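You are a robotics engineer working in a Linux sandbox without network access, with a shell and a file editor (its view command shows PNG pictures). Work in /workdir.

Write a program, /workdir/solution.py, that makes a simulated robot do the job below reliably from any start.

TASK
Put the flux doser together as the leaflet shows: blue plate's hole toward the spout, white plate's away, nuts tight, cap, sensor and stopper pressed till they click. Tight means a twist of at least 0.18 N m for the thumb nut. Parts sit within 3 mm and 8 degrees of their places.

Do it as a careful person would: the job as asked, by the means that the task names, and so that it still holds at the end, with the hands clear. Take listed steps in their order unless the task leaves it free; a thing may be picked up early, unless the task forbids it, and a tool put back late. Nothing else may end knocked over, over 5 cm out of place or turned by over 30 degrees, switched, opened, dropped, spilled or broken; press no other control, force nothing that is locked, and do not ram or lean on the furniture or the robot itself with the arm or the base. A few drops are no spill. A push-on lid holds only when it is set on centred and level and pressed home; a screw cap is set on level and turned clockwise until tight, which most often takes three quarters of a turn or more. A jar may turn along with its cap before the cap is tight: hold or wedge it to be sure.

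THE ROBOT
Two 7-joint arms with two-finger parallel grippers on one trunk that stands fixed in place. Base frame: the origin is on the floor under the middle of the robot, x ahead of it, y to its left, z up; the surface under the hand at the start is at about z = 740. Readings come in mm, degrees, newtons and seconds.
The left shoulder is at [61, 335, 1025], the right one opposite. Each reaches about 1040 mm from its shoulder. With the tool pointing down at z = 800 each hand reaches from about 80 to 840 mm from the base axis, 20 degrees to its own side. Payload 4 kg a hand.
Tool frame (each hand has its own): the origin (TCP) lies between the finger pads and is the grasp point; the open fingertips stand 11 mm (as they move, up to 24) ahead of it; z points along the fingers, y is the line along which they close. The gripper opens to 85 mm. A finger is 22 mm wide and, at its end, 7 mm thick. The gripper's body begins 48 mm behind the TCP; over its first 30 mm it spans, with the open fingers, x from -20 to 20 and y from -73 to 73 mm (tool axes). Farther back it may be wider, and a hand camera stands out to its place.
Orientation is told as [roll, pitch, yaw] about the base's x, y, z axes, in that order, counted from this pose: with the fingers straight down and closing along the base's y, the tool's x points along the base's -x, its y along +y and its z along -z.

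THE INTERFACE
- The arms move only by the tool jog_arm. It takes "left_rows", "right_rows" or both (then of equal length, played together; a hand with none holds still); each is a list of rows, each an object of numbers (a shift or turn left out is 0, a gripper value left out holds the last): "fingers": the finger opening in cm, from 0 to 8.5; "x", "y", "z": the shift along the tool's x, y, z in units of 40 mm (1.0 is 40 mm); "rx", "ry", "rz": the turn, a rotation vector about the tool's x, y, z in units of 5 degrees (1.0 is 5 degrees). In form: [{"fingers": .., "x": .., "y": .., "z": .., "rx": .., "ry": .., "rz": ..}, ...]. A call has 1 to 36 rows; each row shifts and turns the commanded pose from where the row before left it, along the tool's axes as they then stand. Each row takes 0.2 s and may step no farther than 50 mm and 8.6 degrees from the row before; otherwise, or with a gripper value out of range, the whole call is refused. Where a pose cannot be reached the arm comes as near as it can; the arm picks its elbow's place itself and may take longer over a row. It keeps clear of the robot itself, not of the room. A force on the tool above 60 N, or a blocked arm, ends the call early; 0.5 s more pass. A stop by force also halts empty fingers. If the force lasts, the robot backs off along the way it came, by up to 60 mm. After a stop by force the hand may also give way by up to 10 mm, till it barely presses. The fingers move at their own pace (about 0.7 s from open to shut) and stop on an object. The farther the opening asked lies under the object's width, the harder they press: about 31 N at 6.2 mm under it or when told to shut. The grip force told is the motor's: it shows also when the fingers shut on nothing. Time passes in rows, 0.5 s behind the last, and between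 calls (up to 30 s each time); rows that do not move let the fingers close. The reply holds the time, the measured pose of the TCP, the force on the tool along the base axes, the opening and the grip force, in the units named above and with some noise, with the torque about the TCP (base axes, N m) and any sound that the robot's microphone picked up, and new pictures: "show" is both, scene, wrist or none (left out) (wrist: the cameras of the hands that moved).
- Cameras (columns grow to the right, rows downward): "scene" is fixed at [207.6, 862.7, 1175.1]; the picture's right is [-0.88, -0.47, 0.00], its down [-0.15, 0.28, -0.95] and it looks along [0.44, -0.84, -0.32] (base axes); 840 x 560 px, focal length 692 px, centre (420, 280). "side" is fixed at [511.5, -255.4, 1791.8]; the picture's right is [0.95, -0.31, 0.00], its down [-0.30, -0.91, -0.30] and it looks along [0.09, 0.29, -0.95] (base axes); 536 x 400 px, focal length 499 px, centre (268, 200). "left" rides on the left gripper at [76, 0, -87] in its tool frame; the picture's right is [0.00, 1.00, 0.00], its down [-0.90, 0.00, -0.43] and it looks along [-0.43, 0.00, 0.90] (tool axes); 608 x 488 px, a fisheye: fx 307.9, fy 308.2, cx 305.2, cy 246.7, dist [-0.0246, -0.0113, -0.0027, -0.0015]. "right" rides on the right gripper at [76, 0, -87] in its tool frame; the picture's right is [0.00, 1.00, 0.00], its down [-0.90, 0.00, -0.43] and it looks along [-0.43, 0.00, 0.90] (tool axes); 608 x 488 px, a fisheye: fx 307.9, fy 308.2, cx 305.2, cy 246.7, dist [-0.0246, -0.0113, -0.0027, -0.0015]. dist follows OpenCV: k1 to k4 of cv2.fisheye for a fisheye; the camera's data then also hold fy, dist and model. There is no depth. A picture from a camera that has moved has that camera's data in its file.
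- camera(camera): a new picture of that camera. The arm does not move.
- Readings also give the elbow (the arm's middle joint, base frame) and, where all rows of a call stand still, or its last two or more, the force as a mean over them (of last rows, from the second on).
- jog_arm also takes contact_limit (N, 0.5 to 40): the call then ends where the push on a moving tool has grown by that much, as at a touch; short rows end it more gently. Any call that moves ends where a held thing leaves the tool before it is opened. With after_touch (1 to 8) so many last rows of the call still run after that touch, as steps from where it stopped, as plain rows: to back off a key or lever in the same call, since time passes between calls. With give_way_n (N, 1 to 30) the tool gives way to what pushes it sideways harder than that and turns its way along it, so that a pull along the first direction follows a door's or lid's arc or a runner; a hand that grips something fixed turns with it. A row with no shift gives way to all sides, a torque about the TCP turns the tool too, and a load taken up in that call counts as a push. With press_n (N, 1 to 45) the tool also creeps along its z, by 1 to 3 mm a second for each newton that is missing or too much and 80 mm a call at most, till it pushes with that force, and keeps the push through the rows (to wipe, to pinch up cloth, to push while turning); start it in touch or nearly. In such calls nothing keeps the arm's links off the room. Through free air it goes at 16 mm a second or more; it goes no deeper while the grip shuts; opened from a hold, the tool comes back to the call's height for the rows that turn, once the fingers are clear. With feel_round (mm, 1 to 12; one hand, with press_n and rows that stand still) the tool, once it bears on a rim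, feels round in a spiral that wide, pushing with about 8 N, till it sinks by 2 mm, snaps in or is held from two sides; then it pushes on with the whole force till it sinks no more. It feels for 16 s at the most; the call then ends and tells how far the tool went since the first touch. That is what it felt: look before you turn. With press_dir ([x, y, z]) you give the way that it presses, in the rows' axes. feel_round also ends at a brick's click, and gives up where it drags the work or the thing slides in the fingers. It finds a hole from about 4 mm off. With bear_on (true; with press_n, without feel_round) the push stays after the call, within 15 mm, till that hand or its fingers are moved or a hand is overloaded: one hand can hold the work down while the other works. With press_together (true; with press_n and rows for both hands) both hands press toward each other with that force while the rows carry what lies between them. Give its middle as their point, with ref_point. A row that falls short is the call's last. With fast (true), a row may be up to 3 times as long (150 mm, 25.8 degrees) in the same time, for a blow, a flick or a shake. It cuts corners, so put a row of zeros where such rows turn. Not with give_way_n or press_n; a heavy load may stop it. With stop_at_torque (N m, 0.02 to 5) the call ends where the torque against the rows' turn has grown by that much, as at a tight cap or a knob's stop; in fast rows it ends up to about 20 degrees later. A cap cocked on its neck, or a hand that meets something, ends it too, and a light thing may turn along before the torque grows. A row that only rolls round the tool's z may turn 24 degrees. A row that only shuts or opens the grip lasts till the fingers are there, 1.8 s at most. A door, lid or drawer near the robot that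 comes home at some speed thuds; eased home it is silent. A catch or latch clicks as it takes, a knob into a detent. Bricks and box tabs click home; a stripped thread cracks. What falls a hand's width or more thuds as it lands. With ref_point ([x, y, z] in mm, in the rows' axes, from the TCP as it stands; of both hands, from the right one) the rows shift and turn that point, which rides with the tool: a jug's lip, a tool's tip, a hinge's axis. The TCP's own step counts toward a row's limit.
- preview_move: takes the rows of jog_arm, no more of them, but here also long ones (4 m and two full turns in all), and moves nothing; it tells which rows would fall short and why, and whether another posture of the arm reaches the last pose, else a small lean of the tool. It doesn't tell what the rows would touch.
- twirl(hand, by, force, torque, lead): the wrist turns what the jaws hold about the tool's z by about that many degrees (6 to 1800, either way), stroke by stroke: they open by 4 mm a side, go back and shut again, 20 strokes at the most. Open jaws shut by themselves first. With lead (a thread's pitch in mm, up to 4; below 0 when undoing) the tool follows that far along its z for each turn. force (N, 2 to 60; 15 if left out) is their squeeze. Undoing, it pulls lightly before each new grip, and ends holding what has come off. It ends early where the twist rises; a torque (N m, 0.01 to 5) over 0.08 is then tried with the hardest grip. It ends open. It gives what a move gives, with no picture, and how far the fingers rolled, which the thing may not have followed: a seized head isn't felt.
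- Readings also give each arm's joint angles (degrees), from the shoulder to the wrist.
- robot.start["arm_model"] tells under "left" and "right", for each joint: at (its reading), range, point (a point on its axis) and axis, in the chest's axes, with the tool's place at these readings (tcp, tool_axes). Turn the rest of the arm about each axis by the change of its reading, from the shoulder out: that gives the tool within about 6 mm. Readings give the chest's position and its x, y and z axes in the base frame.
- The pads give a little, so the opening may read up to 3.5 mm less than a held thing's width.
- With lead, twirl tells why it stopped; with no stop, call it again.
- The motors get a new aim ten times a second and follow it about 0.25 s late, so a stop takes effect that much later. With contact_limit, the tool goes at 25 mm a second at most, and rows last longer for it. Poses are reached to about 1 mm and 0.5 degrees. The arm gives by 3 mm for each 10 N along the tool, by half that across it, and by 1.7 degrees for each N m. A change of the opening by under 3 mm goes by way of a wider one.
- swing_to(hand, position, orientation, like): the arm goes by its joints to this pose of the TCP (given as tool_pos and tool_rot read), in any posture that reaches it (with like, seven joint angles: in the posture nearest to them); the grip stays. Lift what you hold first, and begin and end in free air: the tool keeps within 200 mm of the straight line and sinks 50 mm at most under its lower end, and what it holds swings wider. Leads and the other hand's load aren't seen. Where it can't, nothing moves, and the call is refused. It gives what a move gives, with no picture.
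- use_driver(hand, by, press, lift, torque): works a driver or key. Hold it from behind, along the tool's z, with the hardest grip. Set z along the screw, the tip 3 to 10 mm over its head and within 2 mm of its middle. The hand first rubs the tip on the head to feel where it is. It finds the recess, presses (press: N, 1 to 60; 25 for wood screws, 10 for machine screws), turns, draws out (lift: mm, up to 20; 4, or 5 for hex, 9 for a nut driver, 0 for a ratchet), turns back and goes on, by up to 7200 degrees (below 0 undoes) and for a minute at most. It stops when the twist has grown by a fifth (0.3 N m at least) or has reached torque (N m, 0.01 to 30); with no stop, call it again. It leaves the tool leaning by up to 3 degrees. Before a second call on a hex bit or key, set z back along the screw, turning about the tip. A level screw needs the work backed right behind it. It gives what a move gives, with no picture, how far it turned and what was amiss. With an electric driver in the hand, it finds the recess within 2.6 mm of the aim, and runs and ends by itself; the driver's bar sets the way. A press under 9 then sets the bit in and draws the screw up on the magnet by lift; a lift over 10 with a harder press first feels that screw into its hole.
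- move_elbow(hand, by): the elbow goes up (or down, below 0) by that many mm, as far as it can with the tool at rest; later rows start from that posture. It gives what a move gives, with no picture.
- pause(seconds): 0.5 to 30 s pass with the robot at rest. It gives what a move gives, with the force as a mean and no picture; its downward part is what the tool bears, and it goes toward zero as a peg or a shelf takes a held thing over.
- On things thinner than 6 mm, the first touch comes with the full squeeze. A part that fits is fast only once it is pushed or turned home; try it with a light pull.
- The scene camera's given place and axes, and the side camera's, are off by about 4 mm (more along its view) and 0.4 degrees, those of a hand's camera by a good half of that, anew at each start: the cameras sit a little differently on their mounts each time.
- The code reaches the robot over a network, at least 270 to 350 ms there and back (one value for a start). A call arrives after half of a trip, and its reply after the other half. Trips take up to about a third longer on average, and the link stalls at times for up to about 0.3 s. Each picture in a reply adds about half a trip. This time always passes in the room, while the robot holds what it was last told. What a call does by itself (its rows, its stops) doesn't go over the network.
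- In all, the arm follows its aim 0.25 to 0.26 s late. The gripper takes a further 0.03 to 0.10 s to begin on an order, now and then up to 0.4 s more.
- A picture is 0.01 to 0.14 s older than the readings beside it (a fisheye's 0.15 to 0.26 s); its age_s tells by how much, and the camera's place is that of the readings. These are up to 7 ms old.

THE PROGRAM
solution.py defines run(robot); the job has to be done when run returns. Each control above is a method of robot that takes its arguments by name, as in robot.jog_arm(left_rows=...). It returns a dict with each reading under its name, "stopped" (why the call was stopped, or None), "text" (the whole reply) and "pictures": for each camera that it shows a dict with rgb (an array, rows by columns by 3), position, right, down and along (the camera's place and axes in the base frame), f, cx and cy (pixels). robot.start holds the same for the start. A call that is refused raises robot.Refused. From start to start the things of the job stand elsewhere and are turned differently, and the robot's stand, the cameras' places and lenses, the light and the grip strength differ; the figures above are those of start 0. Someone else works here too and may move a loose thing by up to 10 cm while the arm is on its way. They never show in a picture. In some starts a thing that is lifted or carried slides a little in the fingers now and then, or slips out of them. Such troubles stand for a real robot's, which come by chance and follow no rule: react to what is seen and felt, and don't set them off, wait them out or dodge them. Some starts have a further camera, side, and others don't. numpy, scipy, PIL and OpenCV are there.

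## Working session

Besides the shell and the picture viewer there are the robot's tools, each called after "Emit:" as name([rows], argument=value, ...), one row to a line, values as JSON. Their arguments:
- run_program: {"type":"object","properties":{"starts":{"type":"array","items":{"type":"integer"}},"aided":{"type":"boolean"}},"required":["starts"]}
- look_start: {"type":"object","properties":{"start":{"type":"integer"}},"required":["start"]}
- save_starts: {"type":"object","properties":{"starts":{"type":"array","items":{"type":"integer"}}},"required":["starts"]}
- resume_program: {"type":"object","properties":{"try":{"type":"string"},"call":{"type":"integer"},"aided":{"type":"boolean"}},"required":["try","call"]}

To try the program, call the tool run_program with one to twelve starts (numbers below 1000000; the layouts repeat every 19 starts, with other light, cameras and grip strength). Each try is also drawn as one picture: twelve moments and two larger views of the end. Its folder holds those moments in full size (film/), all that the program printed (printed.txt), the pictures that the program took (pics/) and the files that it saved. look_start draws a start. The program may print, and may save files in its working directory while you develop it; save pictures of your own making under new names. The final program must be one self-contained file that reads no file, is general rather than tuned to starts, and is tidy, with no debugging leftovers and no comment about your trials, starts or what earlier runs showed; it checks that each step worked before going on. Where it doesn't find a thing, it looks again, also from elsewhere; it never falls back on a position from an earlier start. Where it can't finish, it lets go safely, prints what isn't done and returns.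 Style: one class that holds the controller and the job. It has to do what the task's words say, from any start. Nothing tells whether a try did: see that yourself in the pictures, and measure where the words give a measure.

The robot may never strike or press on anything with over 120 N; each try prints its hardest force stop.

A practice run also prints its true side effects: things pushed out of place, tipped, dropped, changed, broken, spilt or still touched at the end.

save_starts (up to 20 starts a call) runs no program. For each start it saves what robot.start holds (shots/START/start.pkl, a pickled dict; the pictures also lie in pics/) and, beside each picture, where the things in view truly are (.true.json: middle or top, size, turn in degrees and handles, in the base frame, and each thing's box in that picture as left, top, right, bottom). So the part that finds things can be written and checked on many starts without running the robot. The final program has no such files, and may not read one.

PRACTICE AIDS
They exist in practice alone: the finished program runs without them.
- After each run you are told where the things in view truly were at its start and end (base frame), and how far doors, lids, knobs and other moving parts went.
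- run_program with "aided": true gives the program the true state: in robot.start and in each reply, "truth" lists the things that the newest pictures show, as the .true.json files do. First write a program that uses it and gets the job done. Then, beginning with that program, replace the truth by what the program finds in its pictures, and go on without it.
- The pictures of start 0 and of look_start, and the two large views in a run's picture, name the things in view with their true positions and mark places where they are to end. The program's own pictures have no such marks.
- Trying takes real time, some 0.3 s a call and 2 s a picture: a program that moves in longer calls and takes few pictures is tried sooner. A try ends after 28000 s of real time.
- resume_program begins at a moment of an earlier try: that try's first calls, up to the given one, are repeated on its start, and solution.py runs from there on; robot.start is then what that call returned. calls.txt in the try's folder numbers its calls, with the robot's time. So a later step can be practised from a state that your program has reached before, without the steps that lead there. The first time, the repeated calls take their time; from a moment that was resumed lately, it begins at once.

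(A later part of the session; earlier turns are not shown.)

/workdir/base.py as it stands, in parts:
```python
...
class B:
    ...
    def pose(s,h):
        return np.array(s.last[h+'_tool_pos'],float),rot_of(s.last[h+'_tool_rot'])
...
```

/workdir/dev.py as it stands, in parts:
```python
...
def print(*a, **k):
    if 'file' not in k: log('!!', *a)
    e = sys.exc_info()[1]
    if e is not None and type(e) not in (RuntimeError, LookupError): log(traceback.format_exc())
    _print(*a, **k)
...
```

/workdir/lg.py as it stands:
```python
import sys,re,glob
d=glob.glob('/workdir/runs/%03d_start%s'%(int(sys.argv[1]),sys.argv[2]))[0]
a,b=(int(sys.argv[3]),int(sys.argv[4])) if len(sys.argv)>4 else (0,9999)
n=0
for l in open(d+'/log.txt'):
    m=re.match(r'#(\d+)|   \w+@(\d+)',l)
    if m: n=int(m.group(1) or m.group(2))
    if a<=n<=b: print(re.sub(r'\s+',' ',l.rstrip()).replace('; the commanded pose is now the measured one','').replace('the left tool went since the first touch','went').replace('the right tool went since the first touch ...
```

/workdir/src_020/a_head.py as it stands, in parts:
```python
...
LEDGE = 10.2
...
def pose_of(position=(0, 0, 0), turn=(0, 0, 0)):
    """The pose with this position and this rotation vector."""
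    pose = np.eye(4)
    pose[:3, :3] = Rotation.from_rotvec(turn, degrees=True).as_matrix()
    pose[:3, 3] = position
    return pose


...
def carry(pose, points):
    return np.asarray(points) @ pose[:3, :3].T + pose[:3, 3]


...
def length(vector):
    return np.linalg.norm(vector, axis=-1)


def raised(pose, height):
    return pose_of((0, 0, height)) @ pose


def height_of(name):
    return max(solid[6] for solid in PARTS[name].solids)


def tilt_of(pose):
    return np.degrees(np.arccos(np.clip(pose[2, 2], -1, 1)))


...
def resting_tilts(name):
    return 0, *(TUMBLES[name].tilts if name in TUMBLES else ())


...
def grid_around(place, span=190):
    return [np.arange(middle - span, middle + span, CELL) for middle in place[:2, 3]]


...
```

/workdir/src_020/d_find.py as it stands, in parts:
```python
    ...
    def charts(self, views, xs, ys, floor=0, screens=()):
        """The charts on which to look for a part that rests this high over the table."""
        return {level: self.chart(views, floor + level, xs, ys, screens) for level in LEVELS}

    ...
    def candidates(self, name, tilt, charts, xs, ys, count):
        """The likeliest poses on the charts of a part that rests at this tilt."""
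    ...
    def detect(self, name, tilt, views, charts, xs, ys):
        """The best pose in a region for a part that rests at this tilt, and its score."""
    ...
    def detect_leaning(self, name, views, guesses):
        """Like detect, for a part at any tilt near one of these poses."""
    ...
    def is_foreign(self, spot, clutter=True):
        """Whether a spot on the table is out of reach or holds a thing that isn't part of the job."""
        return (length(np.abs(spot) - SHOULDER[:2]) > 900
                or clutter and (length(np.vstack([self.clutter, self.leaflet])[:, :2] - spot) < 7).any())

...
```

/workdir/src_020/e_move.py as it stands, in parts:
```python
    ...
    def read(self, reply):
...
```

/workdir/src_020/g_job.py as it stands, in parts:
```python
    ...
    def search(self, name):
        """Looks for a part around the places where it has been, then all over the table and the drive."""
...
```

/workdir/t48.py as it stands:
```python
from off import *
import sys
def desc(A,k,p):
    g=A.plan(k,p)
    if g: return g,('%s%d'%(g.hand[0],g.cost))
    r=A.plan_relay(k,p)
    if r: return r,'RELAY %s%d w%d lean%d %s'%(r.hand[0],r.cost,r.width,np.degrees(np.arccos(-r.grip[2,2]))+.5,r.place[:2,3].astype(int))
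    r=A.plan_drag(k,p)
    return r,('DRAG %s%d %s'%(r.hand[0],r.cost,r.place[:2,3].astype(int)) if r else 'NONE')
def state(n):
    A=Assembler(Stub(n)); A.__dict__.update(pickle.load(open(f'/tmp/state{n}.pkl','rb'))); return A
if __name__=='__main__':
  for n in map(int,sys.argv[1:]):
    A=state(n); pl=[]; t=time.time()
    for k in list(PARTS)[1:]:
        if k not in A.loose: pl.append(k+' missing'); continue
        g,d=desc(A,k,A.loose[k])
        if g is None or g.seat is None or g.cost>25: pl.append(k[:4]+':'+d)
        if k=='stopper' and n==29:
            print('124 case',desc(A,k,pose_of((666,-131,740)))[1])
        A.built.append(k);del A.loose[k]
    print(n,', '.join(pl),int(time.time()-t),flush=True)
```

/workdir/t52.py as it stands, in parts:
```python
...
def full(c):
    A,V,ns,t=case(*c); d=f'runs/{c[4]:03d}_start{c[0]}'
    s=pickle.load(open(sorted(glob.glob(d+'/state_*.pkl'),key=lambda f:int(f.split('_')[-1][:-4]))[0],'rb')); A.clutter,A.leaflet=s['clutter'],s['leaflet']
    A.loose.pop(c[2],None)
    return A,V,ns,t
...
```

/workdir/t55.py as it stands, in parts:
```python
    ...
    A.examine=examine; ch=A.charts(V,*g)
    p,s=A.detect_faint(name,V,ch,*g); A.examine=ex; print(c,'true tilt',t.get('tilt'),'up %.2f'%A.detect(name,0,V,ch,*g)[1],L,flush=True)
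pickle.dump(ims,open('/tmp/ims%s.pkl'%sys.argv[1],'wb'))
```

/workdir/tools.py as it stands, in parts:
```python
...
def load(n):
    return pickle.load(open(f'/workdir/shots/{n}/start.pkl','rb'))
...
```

```bash
cd /workdir && python3 lg.py 20 129 | grep -v '^#' | grep -v 'drive@' | tail -130 | cut -c1-170
```

```text
 detect@279 stirrer faint 0.43 [469.03 261.8 ] TRUE stirrer off [ 0.7 0.4 -0.3] tilt 90
 detect@279 stirrer 180 0.22 [619.58 548.54] TRUE stirrer off [-149.6 -294.5 6.8] tilt 90
 stray@279 stirrer 0.22 [458. -72. 17.] tilt 60 TRUE stirrer off [-144.1 -308.6 -7.3] tilt 90
== pick stirrer 37.4 left [ -9.44 -9.44 22.67 0. 55. -135. ] at [469.03 261.8 754.32] tilt 89 to [470. 255. 740.] tilt 0
 close@283 [0.51 0.38] -2.2 score 0.62 TRUE stirrer off [ 0.5 0.1 -0.3] tilt 90
 held@288 moved [0.45 0.5 0.18] [-0. -0. 0.45] shares 0.71 0.71 TRUE stirrer off [ 0.7 0.7 -0.9] tilt 1 own tilt 0.3
 detect@294 stirrer 0 0.64 [470.64 254.98] TRUE stirrer off [ 0.4 0. -0.2] tilt 0
 detect@294 stirrer faint 0.44 [474.39 256.56] TRUE stirrer off [ 4.4 1.1 -6.3] tilt 0
 detect@294 stirrer 180 0.60 [470.75 254.7 ] TRUE stirrer off [0.2 0.3 0.7] tilt 0
== pick stirrer 4.5 left [ 0. 0. 25.75 0. 0. 45. ] at [470.64 254.98 740. ] tilt 0
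 close@297 [0.17 0.01] -0.1 score 0.73 TRUE stirrer off [ 0.2 0. -0.2] tilt 0
 close@297 [ 0.63 -0.34] -0.0 score 0.54 TRUE stirrer off [-0.4 0.4 0.8] tilt 0
!! Trouble: the fingers missed the stirrer.
 detect@306 stirrer 0 0.66 [406.98 312.41] TRUE stirrer off [ 0. 0.6 -0.2] tilt 0
 detect@306 stirrer faint 0.38 [395.33 302.02] TRUE stirrer off [ 3.4 10.6 -6.3] tilt 0
 detect@306 stirrer 180 0.59 [407.01 312.42] TRUE stirrer off [-0. 0.6 0.8] tilt 0
== pick stirrer 4.6 left [ 0. 0. 25.75 0. 0. 45. ] at [406.98 312.41 740. ] tilt 0
 close@308 [-0.17 -0.01] 0.3 score 0.76 TRUE stirrer off [ 0.2 0.6 -0.2] tilt 0
 close@308 [ 0.56 -0.35] -0.1 score 0.54 TRUE stirrer off [-0.4 0.9 0.8] tilt 0
 held@313 moved [-1.54 0.34 -0.02] [ 0. -0. 0.18] shares 0.68 0.68 TRUE stirrer off [0.7 0.4 0.2] tilt 1 own tilt 0.3
 home [564.26 94.22 860.48 -0.1 -0.2 137.85]
 seated@316 0.71 col 0.93 TRUE stirrer off [ 0.7 -0.5 -0.2] tilt 0
CHECKPOINT stirrer True 316 cpu 358
== pick cap 2.3 left [ 0. 0. 27.2 0. 0. 0. ] at [759.46 344.98 740. ] tilt 0
 close@319 [ 0.42 -0.06] 0.0 score 0.73 TRUE cap off [ 0.1 0.1 -1. ] tilt 0
 held@324 moved [0.2 0.41 0.02] [ 0. -0. -0.] shares 0.57 0.57 TRUE cap off [ 0.9 -0.4 0.4] tilt 0 own tilt 0.1
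 home [563.75 94.77 878.02 0.1 0. 122.94]
 FELL SHORT [563.5 94.9 950. 0. 0.1 122.9]
 seated@328 0.52 col 0.65 TRUE cap off [ 0.7 -0.2 -0.5] tilt 0
CHECKPOINT cap True 328 cpu 0
== pick barrel 0.4 left [ 0. 0. 46.33 0. 0. 0. ] at [679.99 114.5 740. ] tilt 0
 close@333 [0.36 0.1 ] -0.0 score 0.46 TRUE barrel off [-0.3 0.4 -0.5] tilt 0
!! Trouble: the barrel slipped out of the fingers.
 detect@355 barrel 0 0.45 [673.1 103.78] TRUE barrel off [ 0.9 0.2 -0.5] tilt 0
 detect@355 barrel faint 0.34 [560.89 -40.65] TRUE barrel off [112.4 117.1 1.2] tilt 0
 stray@355 barrel 0.42 [ 4. -111. 0.] tilt 0 TRUE barrel off [ 0.2 -0. -0.5] tilt 0
 detect@355 barrel 0 0.45 [673.1 103.8] TRUE barrel off [ 0.9 0.2 -0.5] tilt 0
 detect@355 barrel faint 0.35 [556.15 -40.88] TRUE barrel off [116.8 117.4 1.2] tilt 0
 stray@355 barrel 0.42 [ 4. -110. 0.] tilt 0 TRUE barrel off [ 0.2 -0. -0.5] tilt 0
 stray@355 barrel 0.42 [ 4. -111. 0.] tilt 0 TRUE barrel off [ 0.2 -0. -0.5] tilt 0
 detect@381 barrel 0 0.46 [673.12 103.65] TRUE barrel off [ 0.9 0.4 -0.5] tilt 0
 detect@381 barrel faint 0.26 [ 306.25 -362.57] TRUE barrel off [340.2 464.9 1.2] tilt 0
 stray@381 barrel 0.36 [ 5. -110. 0.] tilt 0 TRUE barrel off [ 0.4 -0.2 -0.5] tilt 0
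== pick barrel 0.4 left [ 0. 0. 46.33 0. 0. 0. ] at [673.12 103.65 740. ] tilt 0
 close@385 [0.14 0.35] -0.0 score 0.46 TRUE barrel off [ 0.7 -0. -0.5] tilt 0
 held@390 moved [0.05 0.31 0.05] [-0. -0. -0.] shares 0.55 0.59 TRUE barrel off [-0. 0.2 0.2] tilt 0 own tilt 0.1
 home [564.05 94.36 881.45 0.2 0.2 122.74]
 seated@394 0.53 col 0.82 TRUE barrel off [ 0.7 -0.9 0.5] tilt 0
CHECKPOINT barrel True 394 cpu 92
== pick stopper 0.0 left [ 0. 0. 39.7 0. 0. 0. ] at [427.31 -11.91 740. ] tilt 0 to [478.44 125.49 740. ] tilt 0
 close@397 [-0.18 0.3 ] 0.0 score 0.67 TRUE stopper off [0.9 0.6 0.2] tilt 0
 held@402 moved [-0.08 -0.02 0.01] [-0. -0. -0.] shares 0.32 0.43 TRUE stopper off [-0.5 0.5 0.1] tilt 0 own tilt 0.3
CHECKPOINT stopper True 404 cpu 2
== pick holder 4.6 right [-31. 0. 22. 0. 0. 0.] at [ 571.69 -164.2 740. ] tilt 0
 close@407 [ 0.05 -0.02] 0.0 score 0.78 TRUE holder off [-0.2 0.7 0. ] tilt 0
!! Trouble: test: heaped the holder.
 detect@420 holder 0 0.74 [317.7 90.5] TRUE holder off [0.1 0. 0. ] tilt 0
== pick holder 4.2 left [31. 0. 22. 0. 0. 0.] at [317.7 90.5 740. ] tilt 0
 close@422 [-0.3 0.06] -0.1 score 0.77 TRUE holder off [ 0.5 -0.1 0. ] tilt 0
 held@426 moved [ 0.54 0.63 -0.32] [-0. -0. -0.6] shares 0.73 0.73 TRUE holder off [1.3 0.2 0.4] tilt 0 own tilt 0.0
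 home [562.83 125.9 910.99 -0.2 -0. 92. ]
 seated@430 0.75 col 0.88 TRUE holder off [1.1 0.9 0.1] tilt 0
CHECKPOINT holder True 430 cpu 1
== pick first nut 0.1 left [ 0. 0. 28.7 0. 0. 0. ] at [357.41 49.37 740. ] tilt 0
 close@433 [-1.34 0.37] 0.0 score 0.14 TRUE first nut off [ 11.9 -14.7 2.6] tilt 47
!! Trouble: the first nut is not where it was.
 detect@440 first nut 0 0.45 [369.21 33.17] TRUE first nut off [-1.2 1.8 2.6] tilt 47
 detect@466 first nut 0 0.48 [369.52 33.25] TRUE first nut off [-1.5 1.8 2.6] tilt 47
 detect@466 first nut 47 0.56 [363.02 38.71] TRUE first nut off [ 0.2 0.1 -0.6] tilt 47
 detect@466 first nut 90 0.32 [491.96 129.5 ] TRUE first nut off [-132.4 -94.2 -1.9] tilt 47
 detect@466 first nut 180 0.33 [369.43 32.93] TRUE first nut off [-1.4 2.1 3.6] tilt 47
 stray@466 first nut 0.63 [-205. 120. 0.] tilt 0 TRUE first nut off [-1. 0.3 -0.4] tilt 0
== pick first nut 3.6 left [ 0. 0. 28.7 0. 0. 0. ] at [ 451.95 -115.29 740. ] tilt 0
 close@470 [-1.08 -0.43] 0.0 score 0.74 TRUE first nut off [ 0.1 0.7 -0.4] tilt 0
 close@470 [-2.97 0.52] 0.0 score 0.33 TRUE first nut off [3.1 0.2 0.6] tilt 0
 held@474 moved [-0.02 0.47 0.16] [-0. 0. 0.] shares 0.61 0.62 TRUE first nut off [ 0.5 -0.1 -0.3] tilt 0 own tilt 0.2
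 home [561.3 139.56 932.45 0.1 0. 152.11]
 seated@497 0.63 col 0.57 TRUE first nut off [-0.3 -0.5 0.6] tilt 0
CHECKPOINT first nut True 497 cpu 16
== pick second nut 0.1 right [ 0. 0. 28.7 0. 0. 0. ] at [ 450.71 -115.58 740. ] tilt 0
 close@501 [ 2.77 -3.66] 0.0 score 0.00 TRUE second nut off [-85.5 154.2 2.6] tilt 47
!! Trouble: the second nut is not where it was.
 detect@510 second nut 0 0.58 [369.46 33.55] TRUE second nut off [-1.5 1.5 2.6] tilt 47
== pick second nut 0.0 left [ 0. 0. 28.7 0. 0. 0. ] at [369.46 33.55 740. ] tilt 0
 close@513 [-0.67 0.3 ] 0.0 score 0.52 TRUE second nut off [-0.8 1.1 2.6] tilt 47
 close@513 [ 0.37 -0.4 ] 0.0 score 0.30 TRUE second nut off [-1.2 1.5 3.6] tilt 47
 held@517 moved [-0.37 0.23 -0. ] [ 0. 0. -0.] shares 0.28 0.39 TRUE second nut off [-0.9 -0.2 3.1] tilt 47 own tilt 0.0
 home [565.14 49.69 931.6 0.1 -0.1 152.41]
!! Trouble: the second nut does not go in.
 held@525 moved [-0.65 0.57 0. ] [-0. -0. -0.] shares 0.32 0.34 TRUE second nut off [-0.2 1.4 3.3] tilt 56 own tilt 0.1
!! timeout
Traceback (most recent call last):
 File "solution.py", line 1704, in run
 try: A.assemble()
 ~~~~~~~~~~^^
 File "solution.py", line 1556, in assemble
 while steps and self.persist(*steps[0][1:]):
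 ~~~~~~~~~~~~^^^^^^^^^^^^^^^
 File "solution.py", line 1699, in persist
 return Dev.persist(s, step, attempts)
 ~~~~~~~~~~~^^^^^^^^^^^^^^^^^^^
 File "solution.py", line 1651, in persist
 t = _time.process_time(); r = Assembler.persist(s, step, attempts)
 ~~~~~~~~~~~~~~~~~^^^^^^^^^^^^^^^^^^^
 File "solution.py", line 1532, in persist
 self.recover()
 ~~~~~~~~~~~~^^
 File "solution.py", line 1519, in recover
 self.set_down()
 ~~~~~~~~~~~~~^^
 File "solution.py", line 1347, in set_down
 self.let_go(hand, self.tool[hand][2, 3] + 65)
 ~~~~~~~~~~~^^^^^^^^^^^^^^^^^^^^^^^^^^^^^^^^^^
 File "solution.py", line 1335, in let_go
 self.go_to_level(hand, max(level, self.tool[hand][2, 3] + 25), step=30, opening=self.opening[hand] + 10)
 ~~~~~~~~~~~~~~~~^^^^^^^^^^^^^^^^^^^^^^^^^^^^^^^^^^^^^^^^^^^^^^^^^^^^^^^^^^^^^^^^^^^^^^^^^^^^^^^^^^^^^^^^
 File "solution.py", line 851, in go_to_level
 return self.follow(hand, [self.within_reach(hand, raised(tool, level - tool[2, 3]))], **options)
 ~~~~~~~~~~~^^^^^^^^^^^^^^^^^^^^^^^^^^^^^^^^^^^^^^^^^^^^^^^^^^^^^^^^^^^^^^^^^^^^^^^^^^^^^^
 File "solution.py", line 841, in follow
 return self.jog(hand, rows + list(map(row_between, stations, stations[1:])), **options)
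 ~~~~~~~~^^^^^^^^^^^^^^^^^^^^^^^^^^^^^^^^^^^^^^^^^^^^^^^^^^^^^^^^^^^^^^^^^^^^^^^^
 File "solution.py", line 815, in jog
 stopped = self.read(self.robot.jog_arm(**{f'{hand}_rows': batch}, **options))['stopped']
 ~~~~~~~~~~~~~~~~~~^^^^^^^^^^^^^^^^^^^^^^^^^^^^^^^^^^^^^^
 File "solution.py", line 1583, in g
 if r.get('time', 0) > s.cap: raise Timeout()
 ^^^^^^^^^^^^^^^
<run_path>.Timeout
```

```bash
cd /workdir && cat > t58.py <<'E'
import re,glob,collections,numpy as np
D=collections.defaultdict(list)
for f in sorted(glob.glob('runs/01[5-8]*/log.txt')+glob.glob('runs/020*/log.txt')):
    tilt=0;last=None
    for l in open(f):
        m=re.match(r'== (pick|drag) .* at \[.*?\] tilt (\d+)',l)
        if m: tilt=int(m.group(2))
        m=re.match(r'\s+close@(\d+) .* score ([\d.]+) TRUE (.*) off \[(.*)\] tilt (\d+)',l)
        if m and last!=(f,m.group(1)):
            last=(f,m.group(1))
            e=np.linalg.norm(np.array(m.group(4).split(),float)); name=m.group(3).split()[-1] if 'nut' in m.group(3) else m.group(3)
            ok=abs(int(m.group(5))-tilt)<8 and e<3
            D['close',name,tilt>5,ok].append(float(m.group(2)))
        m=re.match(r'\s+held@(\d+) .* shares ([\d.]+) ([\d.]+) TRUE (.*) off \[(.*)\] tilt (\d+) own tilt ([\d.]+)',l)
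        if m:
            e=np.linalg.norm(np.array(m.group(5).split(),float)); name=m.group(4).split()[-1] if 'nut' in m.group(4) else m.group(4)
            ok=abs(int(m.group(6))-float(m.group(7)))<8 and e<4
            D['held',name,float(m.group(7))>12,ok].append(float(m.group(3)))
        m=re.match(r'\s+detect@(\d+) (.*) 0 ([\d.]+) \[.*?\] TRUE (.*) off \[(.*)\] tilt (\d+)',l)
        if m and int(m.group(1))>62:
            e=np.linalg.norm(np.array(m.group(5).split(),float)); name=m.group(4).split()[-1] if 'nut' in m.group(4) else m.group(4)
            if e<15: D['search',name,False,int(m.group(6))<5 and e<3].append(float(m.group(3)))
for k in sorted(D):
    v=np.array(D[k]); print(k,len(v),np.percentile(v,[0,5,25,50,100]).round(2) if len(v)>6 else np.sort(v))
E
python3 t58.py
```

```text
('close', 'barrel', False, np.False_) 3 [0.2  0.22 0.61]
('close', 'barrel', False, np.True_) 59 [0.46 0.48 0.56 0.6  0.69]
('close', 'barrel', True, np.False_) 1 [0.08]
('close', 'barrel', True, np.True_) 8 [0.53 0.54 0.57 0.6  0.72]
('close', 'blue plate', False, False) 1 [0.91]
('close', 'blue plate', False, np.True_) 71 [0.83 0.85 0.89 0.92 0.95]
('close', 'blue plate', True, False) 2 [0.87 0.88]
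('close', 'blue plate', True, np.True_) 4 [0.79 0.8  0.85 0.86]
('close', 'cap', False, np.False_) 1 [0.21]
('close', 'cap', False, np.True_) 66 [0.71 0.73 0.74 0.76 0.86]
('close', 'cap', True, np.True_) 5 [0.63 0.67 0.67 0.67 0.7 ]
('close', 'holder', False, np.False_) 4 [0.   0.42 0.75 0.82]
('close', 'holder', False, np.True_) 56 [0.62 0.7  0.74 0.76 0.84]
('close', 'housing', False, False) 3 [0.37 0.74 0.81]
('close', 'housing', False, np.True_) 76 [0.51 0.66 0.74 0.77 0.85]
('close', 'housing', True, np.True_) 2 [0.69 0.73]
('close', 'nut', False, np.False_) 28 [0.   0.16 0.33 0.38 0.52]
('close', 'nut', False, np.True_) 107 [0.58 0.64 0.69 0.71 0.82]
('close', 'nut', True, False) 2 [0.21 0.22]
('close', 'nut', True, np.True_) 22 [0.55 0.55 0.57 0.61 0.82]
('close', 'sensor', False, np.True_) 45 [0.48 0.53 0.58 0.61 0.7 ]
('close', 'sensor', True, np.False_) 1 [0.54]
('close', 'sensor', True, np.True_) 2 [0.62 0.64]
('close', 'stirrer', False, False) 2 [0.63 0.69]
('close', 'stirrer', False, np.True_) 78 [0.63 0.72 0.77 0.79 0.91]
('close', 'stirrer', True, np.False_) 3 [0.24 0.26 0.36]
('close', 'stirrer', True, np.True_) 9 [0.42 0.46 0.62 0.66 0.79]
('close', 'stopper', False, np.True_) 60 [0.65 0.66 0.69 0.72 0.8 ]
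('close', 'stopper', True, np.True_) 12 [0.4  0.43 0.53 0.57 0.71]
('close', 'wheel', False, False) 4 [0.83 0.85 0.89 0.9 ]
('close', 'wheel', False, np.True_) 66 [0.77 0.8  0.83 0.84 0.89]
('close', 'white plate', False, False) 17 [0.42 0.43 0.55 0.58 0.62]
('close', 'white plate', False, np.True_) 87 [0.73 0.77 0.8  0.82 0.9 ]
('close', 'white plate', True, np.True_) 1 [0.86]
('held', 'barrel', False, False) 5 [0.64 0.67 0.68 0.69 0.7 ]
('held', 'barrel', False, np.True_) 47 [0.58 0.59 0.64 0.65 0.71]
('held', 'barrel', True, np.True_) 4 [0.6  0.61 0.61 0.66]
('held', 'blue plate', False, False) 2 [0.8  0.81]
('held', 'blue plate', False, np.True_) 56 [0.7  0.72 0.77 0.8  0.88]
('held', 'cap', False, np.True_) 60 [0.47 0.54 0.6  0.63 0.75]
('held', 'cap', True, np.True_) 2 [0.63 0.65]
('held', 'holder', False, False) 3 [0.34 0.67 0.71]
('held', 'holder', False, np.True_) 46 [0.58 0.61 0.64 0.67 0.77]
('held', 'housing', False, np.False_) 4 [0.23 0.38 0.66 0.69]
('held', 'housing', False, np.True_) 58 [0.61 0.63 0.64 0.66 0.81]
('held', 'nut', False, False) 4 [0.29 0.34 0.39 0.42]
('held', 'nut', False, np.True_) 94 [0.41 0.61 0.65 0.68 0.81]
('held', 'nut', True, False) 1 [0.58]
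('held', 'nut', True, np.True_) 6 [0.53 0.56 0.58 0.58 0.64 0.67]
('held', 'sensor', False, np.False_) 4 [0.3  0.43 0.6  0.69]
('held', 'sensor', False, np.True_) 38 [0.45 0.47 0.52 0.61 0.67]
('held', 'stirrer', False, False) 2 [0.49 0.52]
('held', 'stirrer', False, np.True_) 60 [0.62 0.64 0.67 0.69 0.8 ]
('held', 'stirrer', True, False) 1 [0.25]
('held', 'stirrer', True, np.True_) 6 [0.48 0.57 0.61 0.63 0.68 0.73]
('held', 'stopper', False, np.True_) 53 [0.32 0.42 0.49 0.52 0.66]
('held', 'stopper', True, np.True_) 4 [0.37 0.52 0.52 0.66]
('held', 'wheel', False, False) 4 [0.64 0.67 0.69 0.79]
('held', 'wheel', False, np.True_) 54 [0.62 0.63 0.66 0.7  0.83]
('held', 'white plate', False, False) 8 [0.19 0.24 0.34 0.35 0.36]
('held', 'white plate', False, np.True_) 85 [0.7  0.73 0.76 0.78 0.85]
('search', 'barrel', False, False) 18 [0.26 0.27 0.29 0.32 0.69]
('search', 'barrel', False, np.True_) 15 [0.43 0.44 0.51 0.59 0.74]
('search', 'blue plate', False, False) 5 [0.48 0.57 0.57 0.8  0.86]
('search', 'blue plate', False, np.True_) 5 [0.75 0.86 0.86 0.86 0.87]
('search', 'cap', False, False) 4 [0.39 0.47 0.53 0.53]
('search', 'cap', False, np.True_) 14 [0.63 0.63 0.72 0.74 0.81]
('search', 'holder', False, False) 13 [0.29 0.29 0.3  0.32 0.85]
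('search', 'holder', False, np.True_) 7 [0.74 0.76 0.84 0.89 0.91]
('search', 'housing', False, False) 5 [0.41 0.58 0.77 0.82 0.82]
('search', 'housing', False, np.True_) 18 [0.67 0.69 0.72 0.74 0.92]
('search', 'nut', False, False) 14 [0.41 0.41 0.47 0.6  0.74]
('search', 'nut', False, np.True_) 16 [0.73 0.73 0.74 0.78 0.85]
('search', 'sensor', False, np.True_) 7 [0.52 0.53 0.56 0.59 0.66]
('search', 'stirrer', False, False) 4 [0.59 0.71 0.78 0.79]
('search', 'stirrer', False, np.True_) 22 [0.64 0.66 0.73 0.76 0.93]
('search', 'stopper', False, False) 11 [0.32 0.32 0.32 0.36 0.51]
('search', 'stopper', False, np.True_) 12 [0.75 0.75 0.76 0.77 0.85]
('search', 'wheel', False, np.False_) 6 [0.44 0.77 0.84 0.85 0.85 0.86]
('search', 'wheel', False, np.True_) 9 [0.72 0.74 0.81 0.85 0.88]
('search', 'white plate', False, False) 19 [0.34 0.35 0.36 0.38 0.63]
('search', 'white plate', False, np.True_) 23 [0.74 0.76 0.82 0.83 0.89]
```

```bash
cd /workdir && python3 lg.py 20 131 207 234 | cut -c1-220; echo; python3 lg.py 20 131 278 292 | cut -c1-220; echo;  python3 lg.py 20 131 170 180 | cut -c1-220; cat t37.py | head -30; cat t49.py | head -20
```

```text
#207 637 jog r rows=17 453.6 -218.7 835.9 / -0.1 0.1 -164.8 w44.6
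 close@208 [4.62 0.98] 0.0 score 0.36 TRUE second nut off [-3.3 -0.7 2.6] tilt 47
 close@208 [-5.12 -0.96] 0.0 score 0.31 TRUE second nut off [1.8 0.2 3.6] tilt 47
#209 642 jog r rows=8 imit=5 457.6 -216.7 768.2 / -0.1 0.1 -164.9 w44.6
#210 643 jog r rows=1 457.5 -216.8 768.2 / -0.1 0.0 -164.9 w25.8
#211 647 jog r rows=14 576.8 13.0 960.7 / 0.2 -0.1 -139.5 w25.8
 held@212 moved [0.46 0.05 0.01] [ 0. -0. 0.] shares 0.17 0.29 TRUE second nut off [-2.7 -2.6 3.1] tilt 47 own tilt 0.3
 drive@212 True [ 0. -0.02] -0.31 shares [0.67] 0.67 off [-0.4 0.7
 home [ 576.93 13.81 931.2 -0.1 0. -139.95]
#213 650 jog r rows=8 imit=7 577.6 13.8 943.7 / 0.1 -0.3 -140.0 F -3.0 -1.7 1.3 T -0.01 0.06 0.0 w25.8 TOUCH 7
#214 654 jog r rows=3 ss_n=10 ound=3 575.4 12.9 936.0 / 0.1 0.8 -139.9 w25.8 went: [-2.5, -0.7, -7.6] | stopped in row 3 (right hand): it sank and bears again, or is held from two sides
#215 655 jog r rows=4 578.0 14.9 936.9 / 0.0 0.0 -139.9 w36.3
#216 659 jog r rows=7 578.0 15.0 937.4 / 0.1 -0.1 1.5 w36.3
#217 665 jog r rows=14 rque=0.22 577.4 14.8 936.2 / 0.0 -0.1 79.1 w23.5 heard: thud
#218 670 jog r rows=12 577.8 14.8 935.8 / 0.1 0.0 -22.4 w36.2
#219 675 jog r rows=13 rque=0.22 578.2 14.3 935.9 / 0.0 -0.1 78.8 w23.6
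#220 680 jog r rows=12 578.3 14.0 937.3 / 0.1 -0.1 -22.4 w36.2
#221 686 jog r rows=13 rque=0.22 577.8 14.3 934.9 / 0.1 0.0 79.1 w23.6
#222 691 jog r rows=12 578.0 14.6 935.2 / 0.1 0.1 -22.3 w36.4
#223 696 jog r rows=13 rque=0.22 578.4 14.2 933.6 / 0.0 0.0 78.8 w23.5
#224 701 jog r rows=12 578.1 14.5 933.1 / 0.0 -0.1 -22.3 w36.2
#225 706 jog r rows=13 rque=0.22 577.6 13.7 933.2 / -0.1 0.1 79.0 w23.6
#226 712 jog r rows=12 577.1 13.8 932.6 / -0.1 -0.2 -22.6 w36.3
#227 717 jog r rows=13 rque=0.22 577.3 14.9 932.5 / 0.0 0.1 78.9 w23.6
#228 722 jog r rows=12 576.8 14.7 932.8 / 0.0 0.0 -22.2 w36.5
#229 728 jog r rows=13 rque=0.22 577.6 15.4 932.3 / 0.0 -0.1 79.1 w23.9
#230 733 jog r rows=12 577.8 13.7 931.2 / -0.1 -0.1 -22.3 w36.4
#231 736 jog r rows=7 rque=0.22 578.8 15.2 932.8 / -0.2 -0.2 -140.4 w23.6
#232 738 jog r rows=4 579.0 15.7 956.7 / -0.1 -0.2 -140.1 w33.5
 drive@233 True [-0.31 0.36] 0.05 shares [0.69] 0.69 off [-0. 0.4
 seated@233 0.14 col 0.01 TRUE second nut off [-30.4 -84.9 0.6] tilt 0
!! Trouble: the second nut does not show on its seat.
#234 740 jog r rows=4 578.1 15.7 980.9 / -0.1 -0.2 -140.1 w43.9

 close@278 [ 0.24 -0.54] -0.0 score 0.43 TRUE second nut off [1.9 3.7 4.6] tilt 90
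 close@278 [-0.56 -2.24] -0.0 score 0.35 TRUE second nut off [2.5 6. 5.6] tilt 90
#279 882 jog r rows=8 imit=5 378.4 205.4 768.7 / 0.0 -0.1 -119.9 w44.1
#280 884 jog r rows=1 378.7 205.2 768.9 / 0.0 0.0 -119.9 w25.9
#281 887 jog r rows=13 582.1 17.7 959.1 / -0.1 -0.1 -139.8 w25.9
 held@282 moved [-0.45 0.18 -0.08] [ 0. -0. -0.] shares 0.38 0.42 TRUE second nut off [2.7 3. 5.3] tilt 90 own tilt 0.1
 drive@282 True [-0.43 -0.02] -0.16 shares [0.66] 0.66 off [0. 0.5 1.
 home [ 579.16 16.4 931.82 0. 0. -140.02]
#283 890 jog r rows=8 imit=7 578.7 15.8 945.9 / -0.1 -0.1 -140.2 F -0.6 -1.1 2.2 T 0.02 0.0 -0.03 w25.9 TOUCH 7
#284 908 jog r rows=3 ss_n=10 ound=3 570.7 29.2 940.9 / 0.7 0.1 -140.5 F 0.2 -3.8 8.7 T -0.24 -0.11 -0.05 w25.1 went: [-8.3, 13.5, -4.9]
#285 909 jog r rows=3 imit=7 570.7 29.4 940.9 / 0.7 0.3 -140.4 w25.1 TOUCH 3
#286 918 jog r rows=3 ss_n=10 ound=3 568.6 36.7 934.3 / 1.8 0.1 -140.3 w25.1 went: [-1.9, 7.5, -6.3] | stopped in row 3 (right hand): it sank and bears again, or is held from two sides
#287 919 jog r rows=4 578.3 14.6 936.3 / 0.0 -0.1 -140.5 w36.1 heard: thud
#288 922 jog r rows=7 577.6 13.7 936.9 / 0.1 -0.1 0.9 w36.1
#289 928 jog r rows=14 rque=0.22 576.9 15.6 936.7 / -0.1 -0.2 78.4 w22.8
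#290 933 jog r rows=12 577.5 15.2 936.9 / 0.3 0.0 -22.9 w36.0
#291 939 jog r rows=13 rque=0.22 576.5 14.1 935.9 / 0.0 -0.1 78.5 w22.8
#292 944 jog r rows=12 578.1 14.8 936.0 / 0.1 0.0 -22.6 w36.2

#170 497 jog r rows=11 imit=8 403.5 -74.5 832.5 / 0.1 0.1 -150.0 w44.5
 close@171 [0.63 0.02] 0.0 score 0.72 TRUE first nut off [-0.4 0.1 -0.4] tilt 0
#172 501 jog r rows=7 imit=5 404.9 -73.8 768.5 / 0.1 -0.5 -150.0 w44.5
#173 503 jog r rows=1 405.0 -73.8 768.7 / 0.1 -0.4 -150.1 w25.7
#174 506 jog r rows=12 551.1 -74.1 961.2 / 0.0 -0.6 -154.4 w25.7
 held@175 moved [ 0.16 0.17 -0.07] [ 0. -0. -0.] shares 0.73 0.73 TRUE first nut off [-0.4 0.2 0. ] tilt 1 own tilt 0.2
 drive@175 True [-0.6 0.79] -0.53 shares [0.59] 0.59 off [0.5 0.1 1.
 home [ 546.76 -69.37 931.63 0.1 -0.4 -155.09]
#176 510 jog r rows=9 imit=7 548.0 -69.5 938.2 / 0.0 -0.6 -154.9 w25.7 TOUCH 9
#177 511 jog r rows=4 546.2 -69.3 936.4 / 0.0 0.4 -155.0 w36.3
#178 515 jog r rows=8 546.3 -69.3 936.6 / 0.3 -0.4 9.4 w36.3 q -1 54 -69 72 50 84 127
#179 523 jog r rows=14 rque=0.22 547.8 -70.4 936.2 / 0.0 0.1 86.9 F 1.9 -3.2 -0.4 T -0.02 -0.03 0.0 w25.2 q 60 53 73 74 -50 86 -86
#180 527 jog r rows=11 547.1 -69.3 936.8 / 0.1 0.0 -37.6 w36.0 q -2 58 -75 71 55 87 78
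from off import *
CASES=[(92,146,'cap',152),(92,281,'stopper',330),(93,120,'stirrer',134),(93,144,'barrel',150),(94,80,'housing',90),(96,153,'barrel',166),(97,288,'second nut',330),(98,205,'first nut',246),(99,88,'housing',94),(95,92,'housing',105),(98,176,'holder',186),(90,355,'sensor',400),(100,50,'blue plate',95),(91,242,'second nut',283)]
def case(st,n0,name,n1,run=17):
    d=f'runs/{run:03d}_start{st}'
    ns=[m for m in sorted(int(f[-7:-4]) for f in glob.glob(d+'/v*.pkl')) if n0<m<=n1]
    A,_=vload(d,ns[0]); V=[vload(d,n)[1] for n in ns]; A.drive=vload(d,ns[1])[0].drive; A.held=None
    T=[t for n in ns if os.path.exists(f'{d}/t{n:03d}.pkl') for t in pickle.load(open(f'{d}/t{n:03d}.pkl','rb')) if NAMES.get(t['name'])==name.replace('second','first')]
    other=[p for k,p in A.loose.items() if 'nut' in k]+[A.seat_of(k) for k in A.built if 'nut' in k]
    T=[t for t in T if 'nut' not in name or all(length(t['centre'][:2]-p[:2,3])>6 for p in other)]
    return A,V,ns,(T[0] if T else None)
import os
if __name__=='__main__':
    for c in CASES:
        A,V,ns,t=case(*c)
        print(c,len(V),[int(length(v.camera[:2,3]-A.drive[:2,3])) for v in V][:9], t and (carry(inverse(A.drive),t['centre']).round(),t.get('tilt'),round(wrap(t['yaw']-heading(A.drive[:,0])))))
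    d='runs/017_start91'; ims=[]
    for n in (140,164,166,168,170,172,174,176,178,180,182,184,186,188):
        if os.path.exists(f'{d}/v{n:03d}.pkl'): ims.append(n)
    print(ims)
from t37 import *
def crop(A,v,c,size=300,half=32):
    px=A.project(v,np.array([c]))[0]; z=size/(2*half*308/length(A.eye(v)[:3,3]-c))
    M=np.array([[z,0,size/2-z*px[0]],[0,z,size/2-z*px[1]]]); return gam(cv2.warpAffine(v.image,M,(size,size),flags=cv2.INTER_CUBIC),.8).copy()
if __name__=='__main__':
  ims=[]
  for c in ((105,152,'stirrer',168,18),(107,142,'stirrer',158,18)):
    A,V,ns,t=case(*c); print(t); k=0
    for n,v in zip(ns,V):
        if A.in_sight(v,np.array([t['centre']]))[0] and k<6:
            im=crop(A,v,np.array(t['centre'])); cv2.putText(im,'%d d%d'%(n,length(A.eye(v)[:3,3]-t['centre'])),(5,20),0,.6,(255,0,0),1); ims.append(im); k+=1
    ims+=[ims[0]*0]*(6-k)
  cv2.imwrite('o.png',tile(ims,6)[...,::-1])
```

```bash
cd /workdir && cat > t59.py <<'E'
import re,glob,collections,numpy as np
W=[];D=[]
for f in sorted(glob.glob('runs/01[5-8]*/log.txt')+glob.glob('runs/020*/log.txt')):
    L=open(f).read().split('\n'); home=None
    for i,l in enumerate(L):
        m=re.match(r'== pick (\D*) ',l)
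        if m: name=m.group(1)
        m=re.match(r'\s+home \[(.*)\]',l)
        if m: home=np.array(m.group(1).split(),float)
        nxt=next((x for x in L[i:] if x.startswith(('!!','CHECK'))),'')
        if 'ound=3' in l:
            p=np.array(l.split('ound=3')[1].split()[:3],float); D.append((round(float(np.linalg.norm(p[:2]-home[:2])),1),name,nxt[:45],f[5:17],l.split()[0]))
        if 'rque=0.22' in l:
            W.append((float(re.search(r' w([\d.]+)',l).group(1)),nxt.startswith('CHECK')))
for d in sorted(D)[::-1][:30]: print(d)
print(len(D))
W=np.array(W); print(np.percentile(W[W[:,1]>0,0],[0,1,5,50]),np.sort(W[W[:,1]==0,0]))
E
python3 t59.py
cat > t60.py <<'E'
from t52 import *
from t48 import desc
C=[(134,96,'white plate',104,20),(134,120,'white plate',128,20),(134,169,'white plate',177,20),(131,199,'second nut',206,20),(131,248,'second nut',276,20),(129,433,'first nut',440,20),(129,501,'second nut',510,20)]
T0={199:(455,-218),248:(380,207),433:(368,35),501:(368,35)}
def getcase(c):
    A,V,ns,t=full(c); d=f'runs/{c[4]:03d}_start{c[0]}'
    if c[1] in T0:
        T=[t for n in ns if os.path.exists(f'{d}/t{n:03d}.pkl') for t in pickle.load(open(f'{d}/t{n:03d}.pkl','rb')) if 'nut' in t['name']]
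        t=min(T,key=lambda t:length(np.subtract(t['centre'][:2],T0[c[1]])))
    return A,V,ns,t
if __name__=='__main__':
  for c in C[int(sys.argv[1])::2]:
    A,V,ns,t=getcase(c); name=c[2]; g=grid_around(pose_of(t['centre']+np.array([10,-10,0]))); t0=time.time()
    err=lambda p: -1 if p is None else length(carry(p,(0,15.5*(name=='holder'),height_of(name)/2))-t['centre'])
    ch=A.charts(V,*g); out=[]
    for tilt in resting_tilts(name):
        p,s=A.detect(name,tilt,V,ch,*g); out.append('%d: %.2f e%d'%(tilt,s,err(p)))
    poses=[pose for pose in A.candidates(name,0,ch,*g,30) if not A.is_foreign(pose[:2,3])]
    p,s=A.detect_leaning(name,V,[raised(q,LEDGE) for q in poses[:3]])
    print(c,len(V),'true tilt',t['tilt'],out,'lean %.2f e%d tilt %d'%(s,err(p),tilt_of(p)),'%.0fs'%(time.time()-t0),flush=True)
E
export OMP_NUM_THREADS=1 OPENBLAS_NUM_THREADS=1; (python3 t60.py 0 > o1.txt 2>&1 &  python3 t60.py 1 > o2.txt 2>&1; wait); cat o1.txt o2.txt
```

```text
(26.4, 'white plate', '!! Trouble: the white plate does not go in.', '020_start134', '#192')
(23.9, 'white plate', '!! Trouble: the white plate does not go in.', '020_start134', '#190')
(22.9, 'second nut', '!! Trouble: the second nut does not show on i', '020_start131', '#286')
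(15.3, 'second nut', '!! Trouble: the second nut does not show on i', '020_start131', '#284')
(13.8, 'white plate', '!! Trouble: the white plate does not go in.', '020_start134', '#188')
(5.1, 'white plate', '!! Trouble: the white plate does not go in.', '020_start134', '#186')
(4.6, 'sensor', 'CHECKPOINT sensor True 232 cpu 3', '015_start74/', '#230')
(4.4, 'sensor', 'CHECKPOINT sensor True 237 cpu 2', '015_start65/', '#235')
(3.4, 'white plate', 'CHECKPOINT white plate True 87 cpu 0', '016_start81/', '#85')
(2.4, 'white plate', '!! Trouble: the white plate does not go in.', '020_start134', '#114')
(2.4, 'housing', 'CHECKPOINT housing True 138 cpu 1', '018_start104', '#135')
(2.3, 'holder', 'CHECKPOINT holder True 145 cpu 1', '016_start88/', '#141')
(2.3, 'barrel', 'CHECKPOINT barrel True 129 cpu 1', '016_start80/', '#127')
(2.2, 'white plate', 'CHECKPOINT white plate True 99 cpu 0', '015_start74/', '#95')
(2.2, 'white plate', '!! Trouble: the white plate does not go in.', '020_start134', '#139')
(2.1, 'sensor', '!! Trouble: the sensor does not go in.', '017_start96/', '#379')
(2.0, 'holder', 'CHECKPOINT holder True 205 cpu 1', '017_start95/', '#203')
(2.0, 'holder', 'CHECKPOINT holder True 199 cpu 7', '017_start98/', '#196')
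(2.0, 'blue plate', 'CHECKPOINT blue plate True 58 cpu 0', '018_start108', '#53')
(1.9, 'white plate', 'CHECKPOINT white plate True 111 cpu 2', '015_start66/', '#109')
(1.9, 'white plate', '!! Trouble: the white plate does not go in.', '017_start94/', '#182')
(1.9, 'housing', 'CHECKPOINT housing True 98 cpu 4', '016_start77/', '#95')
(1.8, 'white plate', 'CHECKPOINT white plate True 84 cpu 0', '016_start83/', '#81')
(1.8, 'second nut', '!! Trouble: the second nut does not show on i', '020_start131', '#214')
(1.8, 'housing', 'CHECKPOINT housing True 88 cpu 1', '020_start130', '#85')
(1.8, 'holder', 'CHECKPOINT holder True 169 cpu 2', '017_start96/', '#167')
(1.8, 'holder', 'CHECKPOINT holder True 157 cpu 0', '016_start78/', '#155')
(1.7, 'white plate', 'CHECKPOINT white plate True 119 cpu 0', '020_start132', '#117')
(1.7, 'white plate', '!! Trouble: the white plate does not go in.', '017_start94/', '#96')
(1.7, 'stirrer', 'CHECKPOINT stirrer True 111 cpu 0', '015_start71/', '#109')
181
[24.5 24.8 25.  25.4] [22.6 22.7 22.7 22.8 22.8 22.8 22.9 23.  23.5 23.5 23.6 23.6 23.6 23.6
 23.6 23.9]
(134, 96, 'white plate', 104, 20) 3 true tilt 19 ['0: 0.62 e8'] lean 0.68 e0 tilt 18 7s
(134, 169, 'white plate', 177, 20) 3 true tilt 20 ['0: 0.63 e9'] lean 0.69 e1 tilt 19 7s
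(131, 248, 'second nut', 276, 20) 12 true tilt 90 ['0: 0.41 e6', '47: 0.43 e2', '90: 0.23 e16', '180: 0.38 e5'] lean 0.40 e5 tilt 17 4s
(129, 501, 'second nut', 510, 20) 3 true tilt 47 ['0: 0.53 e3', '47: 0.64 e0', '90: 0.29 e186', '180: 0.29 e3'] lean 0.60 e1 tilt 43 8s
(134, 120, 'white plate', 128, 20) 3 true tilt 21 ['0: 0.55 e9'] lean 0.65 e1 tilt 20 7s
(131, 199, 'second nut', 206, 20) 3 true tilt 47 ['0: 0.49 e3', '47: 0.73 e0', '90: 0.24 e132', '180: 0.38 e3'] lean 0.43 e4 tilt 133 9s
(129, 433, 'first nut', 440, 20) 3 true tilt 47 ['0: 0.46 e3', '47: 0.55 e0', '90: 0.07 e217', '180: 0.29 e3'] lean 0.69 e171 tilt 0 8s
```

```bash
cd /workdir && python3 lg.py 20 134 193 290 | grep -v 'rows=[0-9]* [0-9. -]* / [0-9. -]* w85' | cut -c1-190 | head -70
```

```text
#193 681 jog l rows=7 imit=10 516.8 -138.9 961.5 / -0.4 3.4 62.4 w15.0
#194 688 jog l rows=31 655.5 212.1 833.3 / -0.1 -0.2 -87.7 w15.0
#195 691 jog l rows=5 imit=8 656.2 212.1 790.7 / -0.1 -0.2 -87.8 w15.0
 held@196 moved [ 0.08 0.04 -0.01] [-0. 0. 0.57] shares 0.12 0.19 TRUE white plate off [-0.3 1. 2.7] tilt 89 own tilt 0.2
#197 694 jog l rows=10 imit=3 656.4 211.9 780.8 / -0.2 0.4 -87.4 w15.0 TOUCH 5
#198 696 jog l rows=6 655.5 212.6 844.2 / 0.0 -0.1 -87.3 w24.7
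#199 704 jog l rows=35 381.4 398.0 1083.4 / 0.1 -0.1 44.9 w24.7
#200 707 swi l 379.6 399.7 1080.1 / -0.2 -0.2 44.9 w24.7
 drive@202 True [-0.19 0.52] 0.03 shares [0.58] 0.58 off [-1.1 -0.5
 detect@207 white plate 0 0.44 [810.68 49.41] TRUE white plate off [-155.7 166.6 19. ] tilt 90
 stray@207 white plate 0.40 [395. 37. 14.] tilt 84 TRUE white plate off [ 3.7 -11.4 12. ] tilt 90
 detect@233 white plate 0 0.36 [811.72 49.24] TRUE white plate off [-156.7 166.8 19. ] tilt 90
 stray@233 white plate 0.24 [-12. 28. 21.] tilt 41 TRUE white plate off [197.7 341.9 -0.1] tilt 90
 stray@241 white plate 0.26 [52. -1. 0.] tilt 0 TRUE white plate off [135.6 304.4 19. ] tilt 90
!! Trouble: the white plate cannot be gripped where it lies.
 drive@245 True [-0.08 0.35] 0.15 shares [0.61] 0.61 off [-1. -0.9
 detect@250 white plate 0 0.37 [812.77 50.77] TRUE white plate off [-157.8 165.2 19. ] tilt 90
 stray@250 white plate 0.37 [ 444. -284. 52.] tilt 42 TRUE white plate off [-303.3 102.2 -30.9] tilt 90
 detect@275 white plate 0 0.38 [812.67 50.92] TRUE white plate off [-157.7 165.1 19. ] tilt 90
 stray@275 white plate 0.20 [51. 0. 26.] tilt 27 TRUE white plate off [138.9 300.8 -6.1] tilt 90
 stray@283 white plate 0.22 [-22. 28. 20.] tilt 40 TRUE white plate off [202.2 350.3 0.8] tilt 90
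!! Trouble: the white plate cannot be gripped where it lies.
 drive@286 True [ 0.01 -0.26] 0.17 shares [0.62] 0.62 off [-1. -0.6
```

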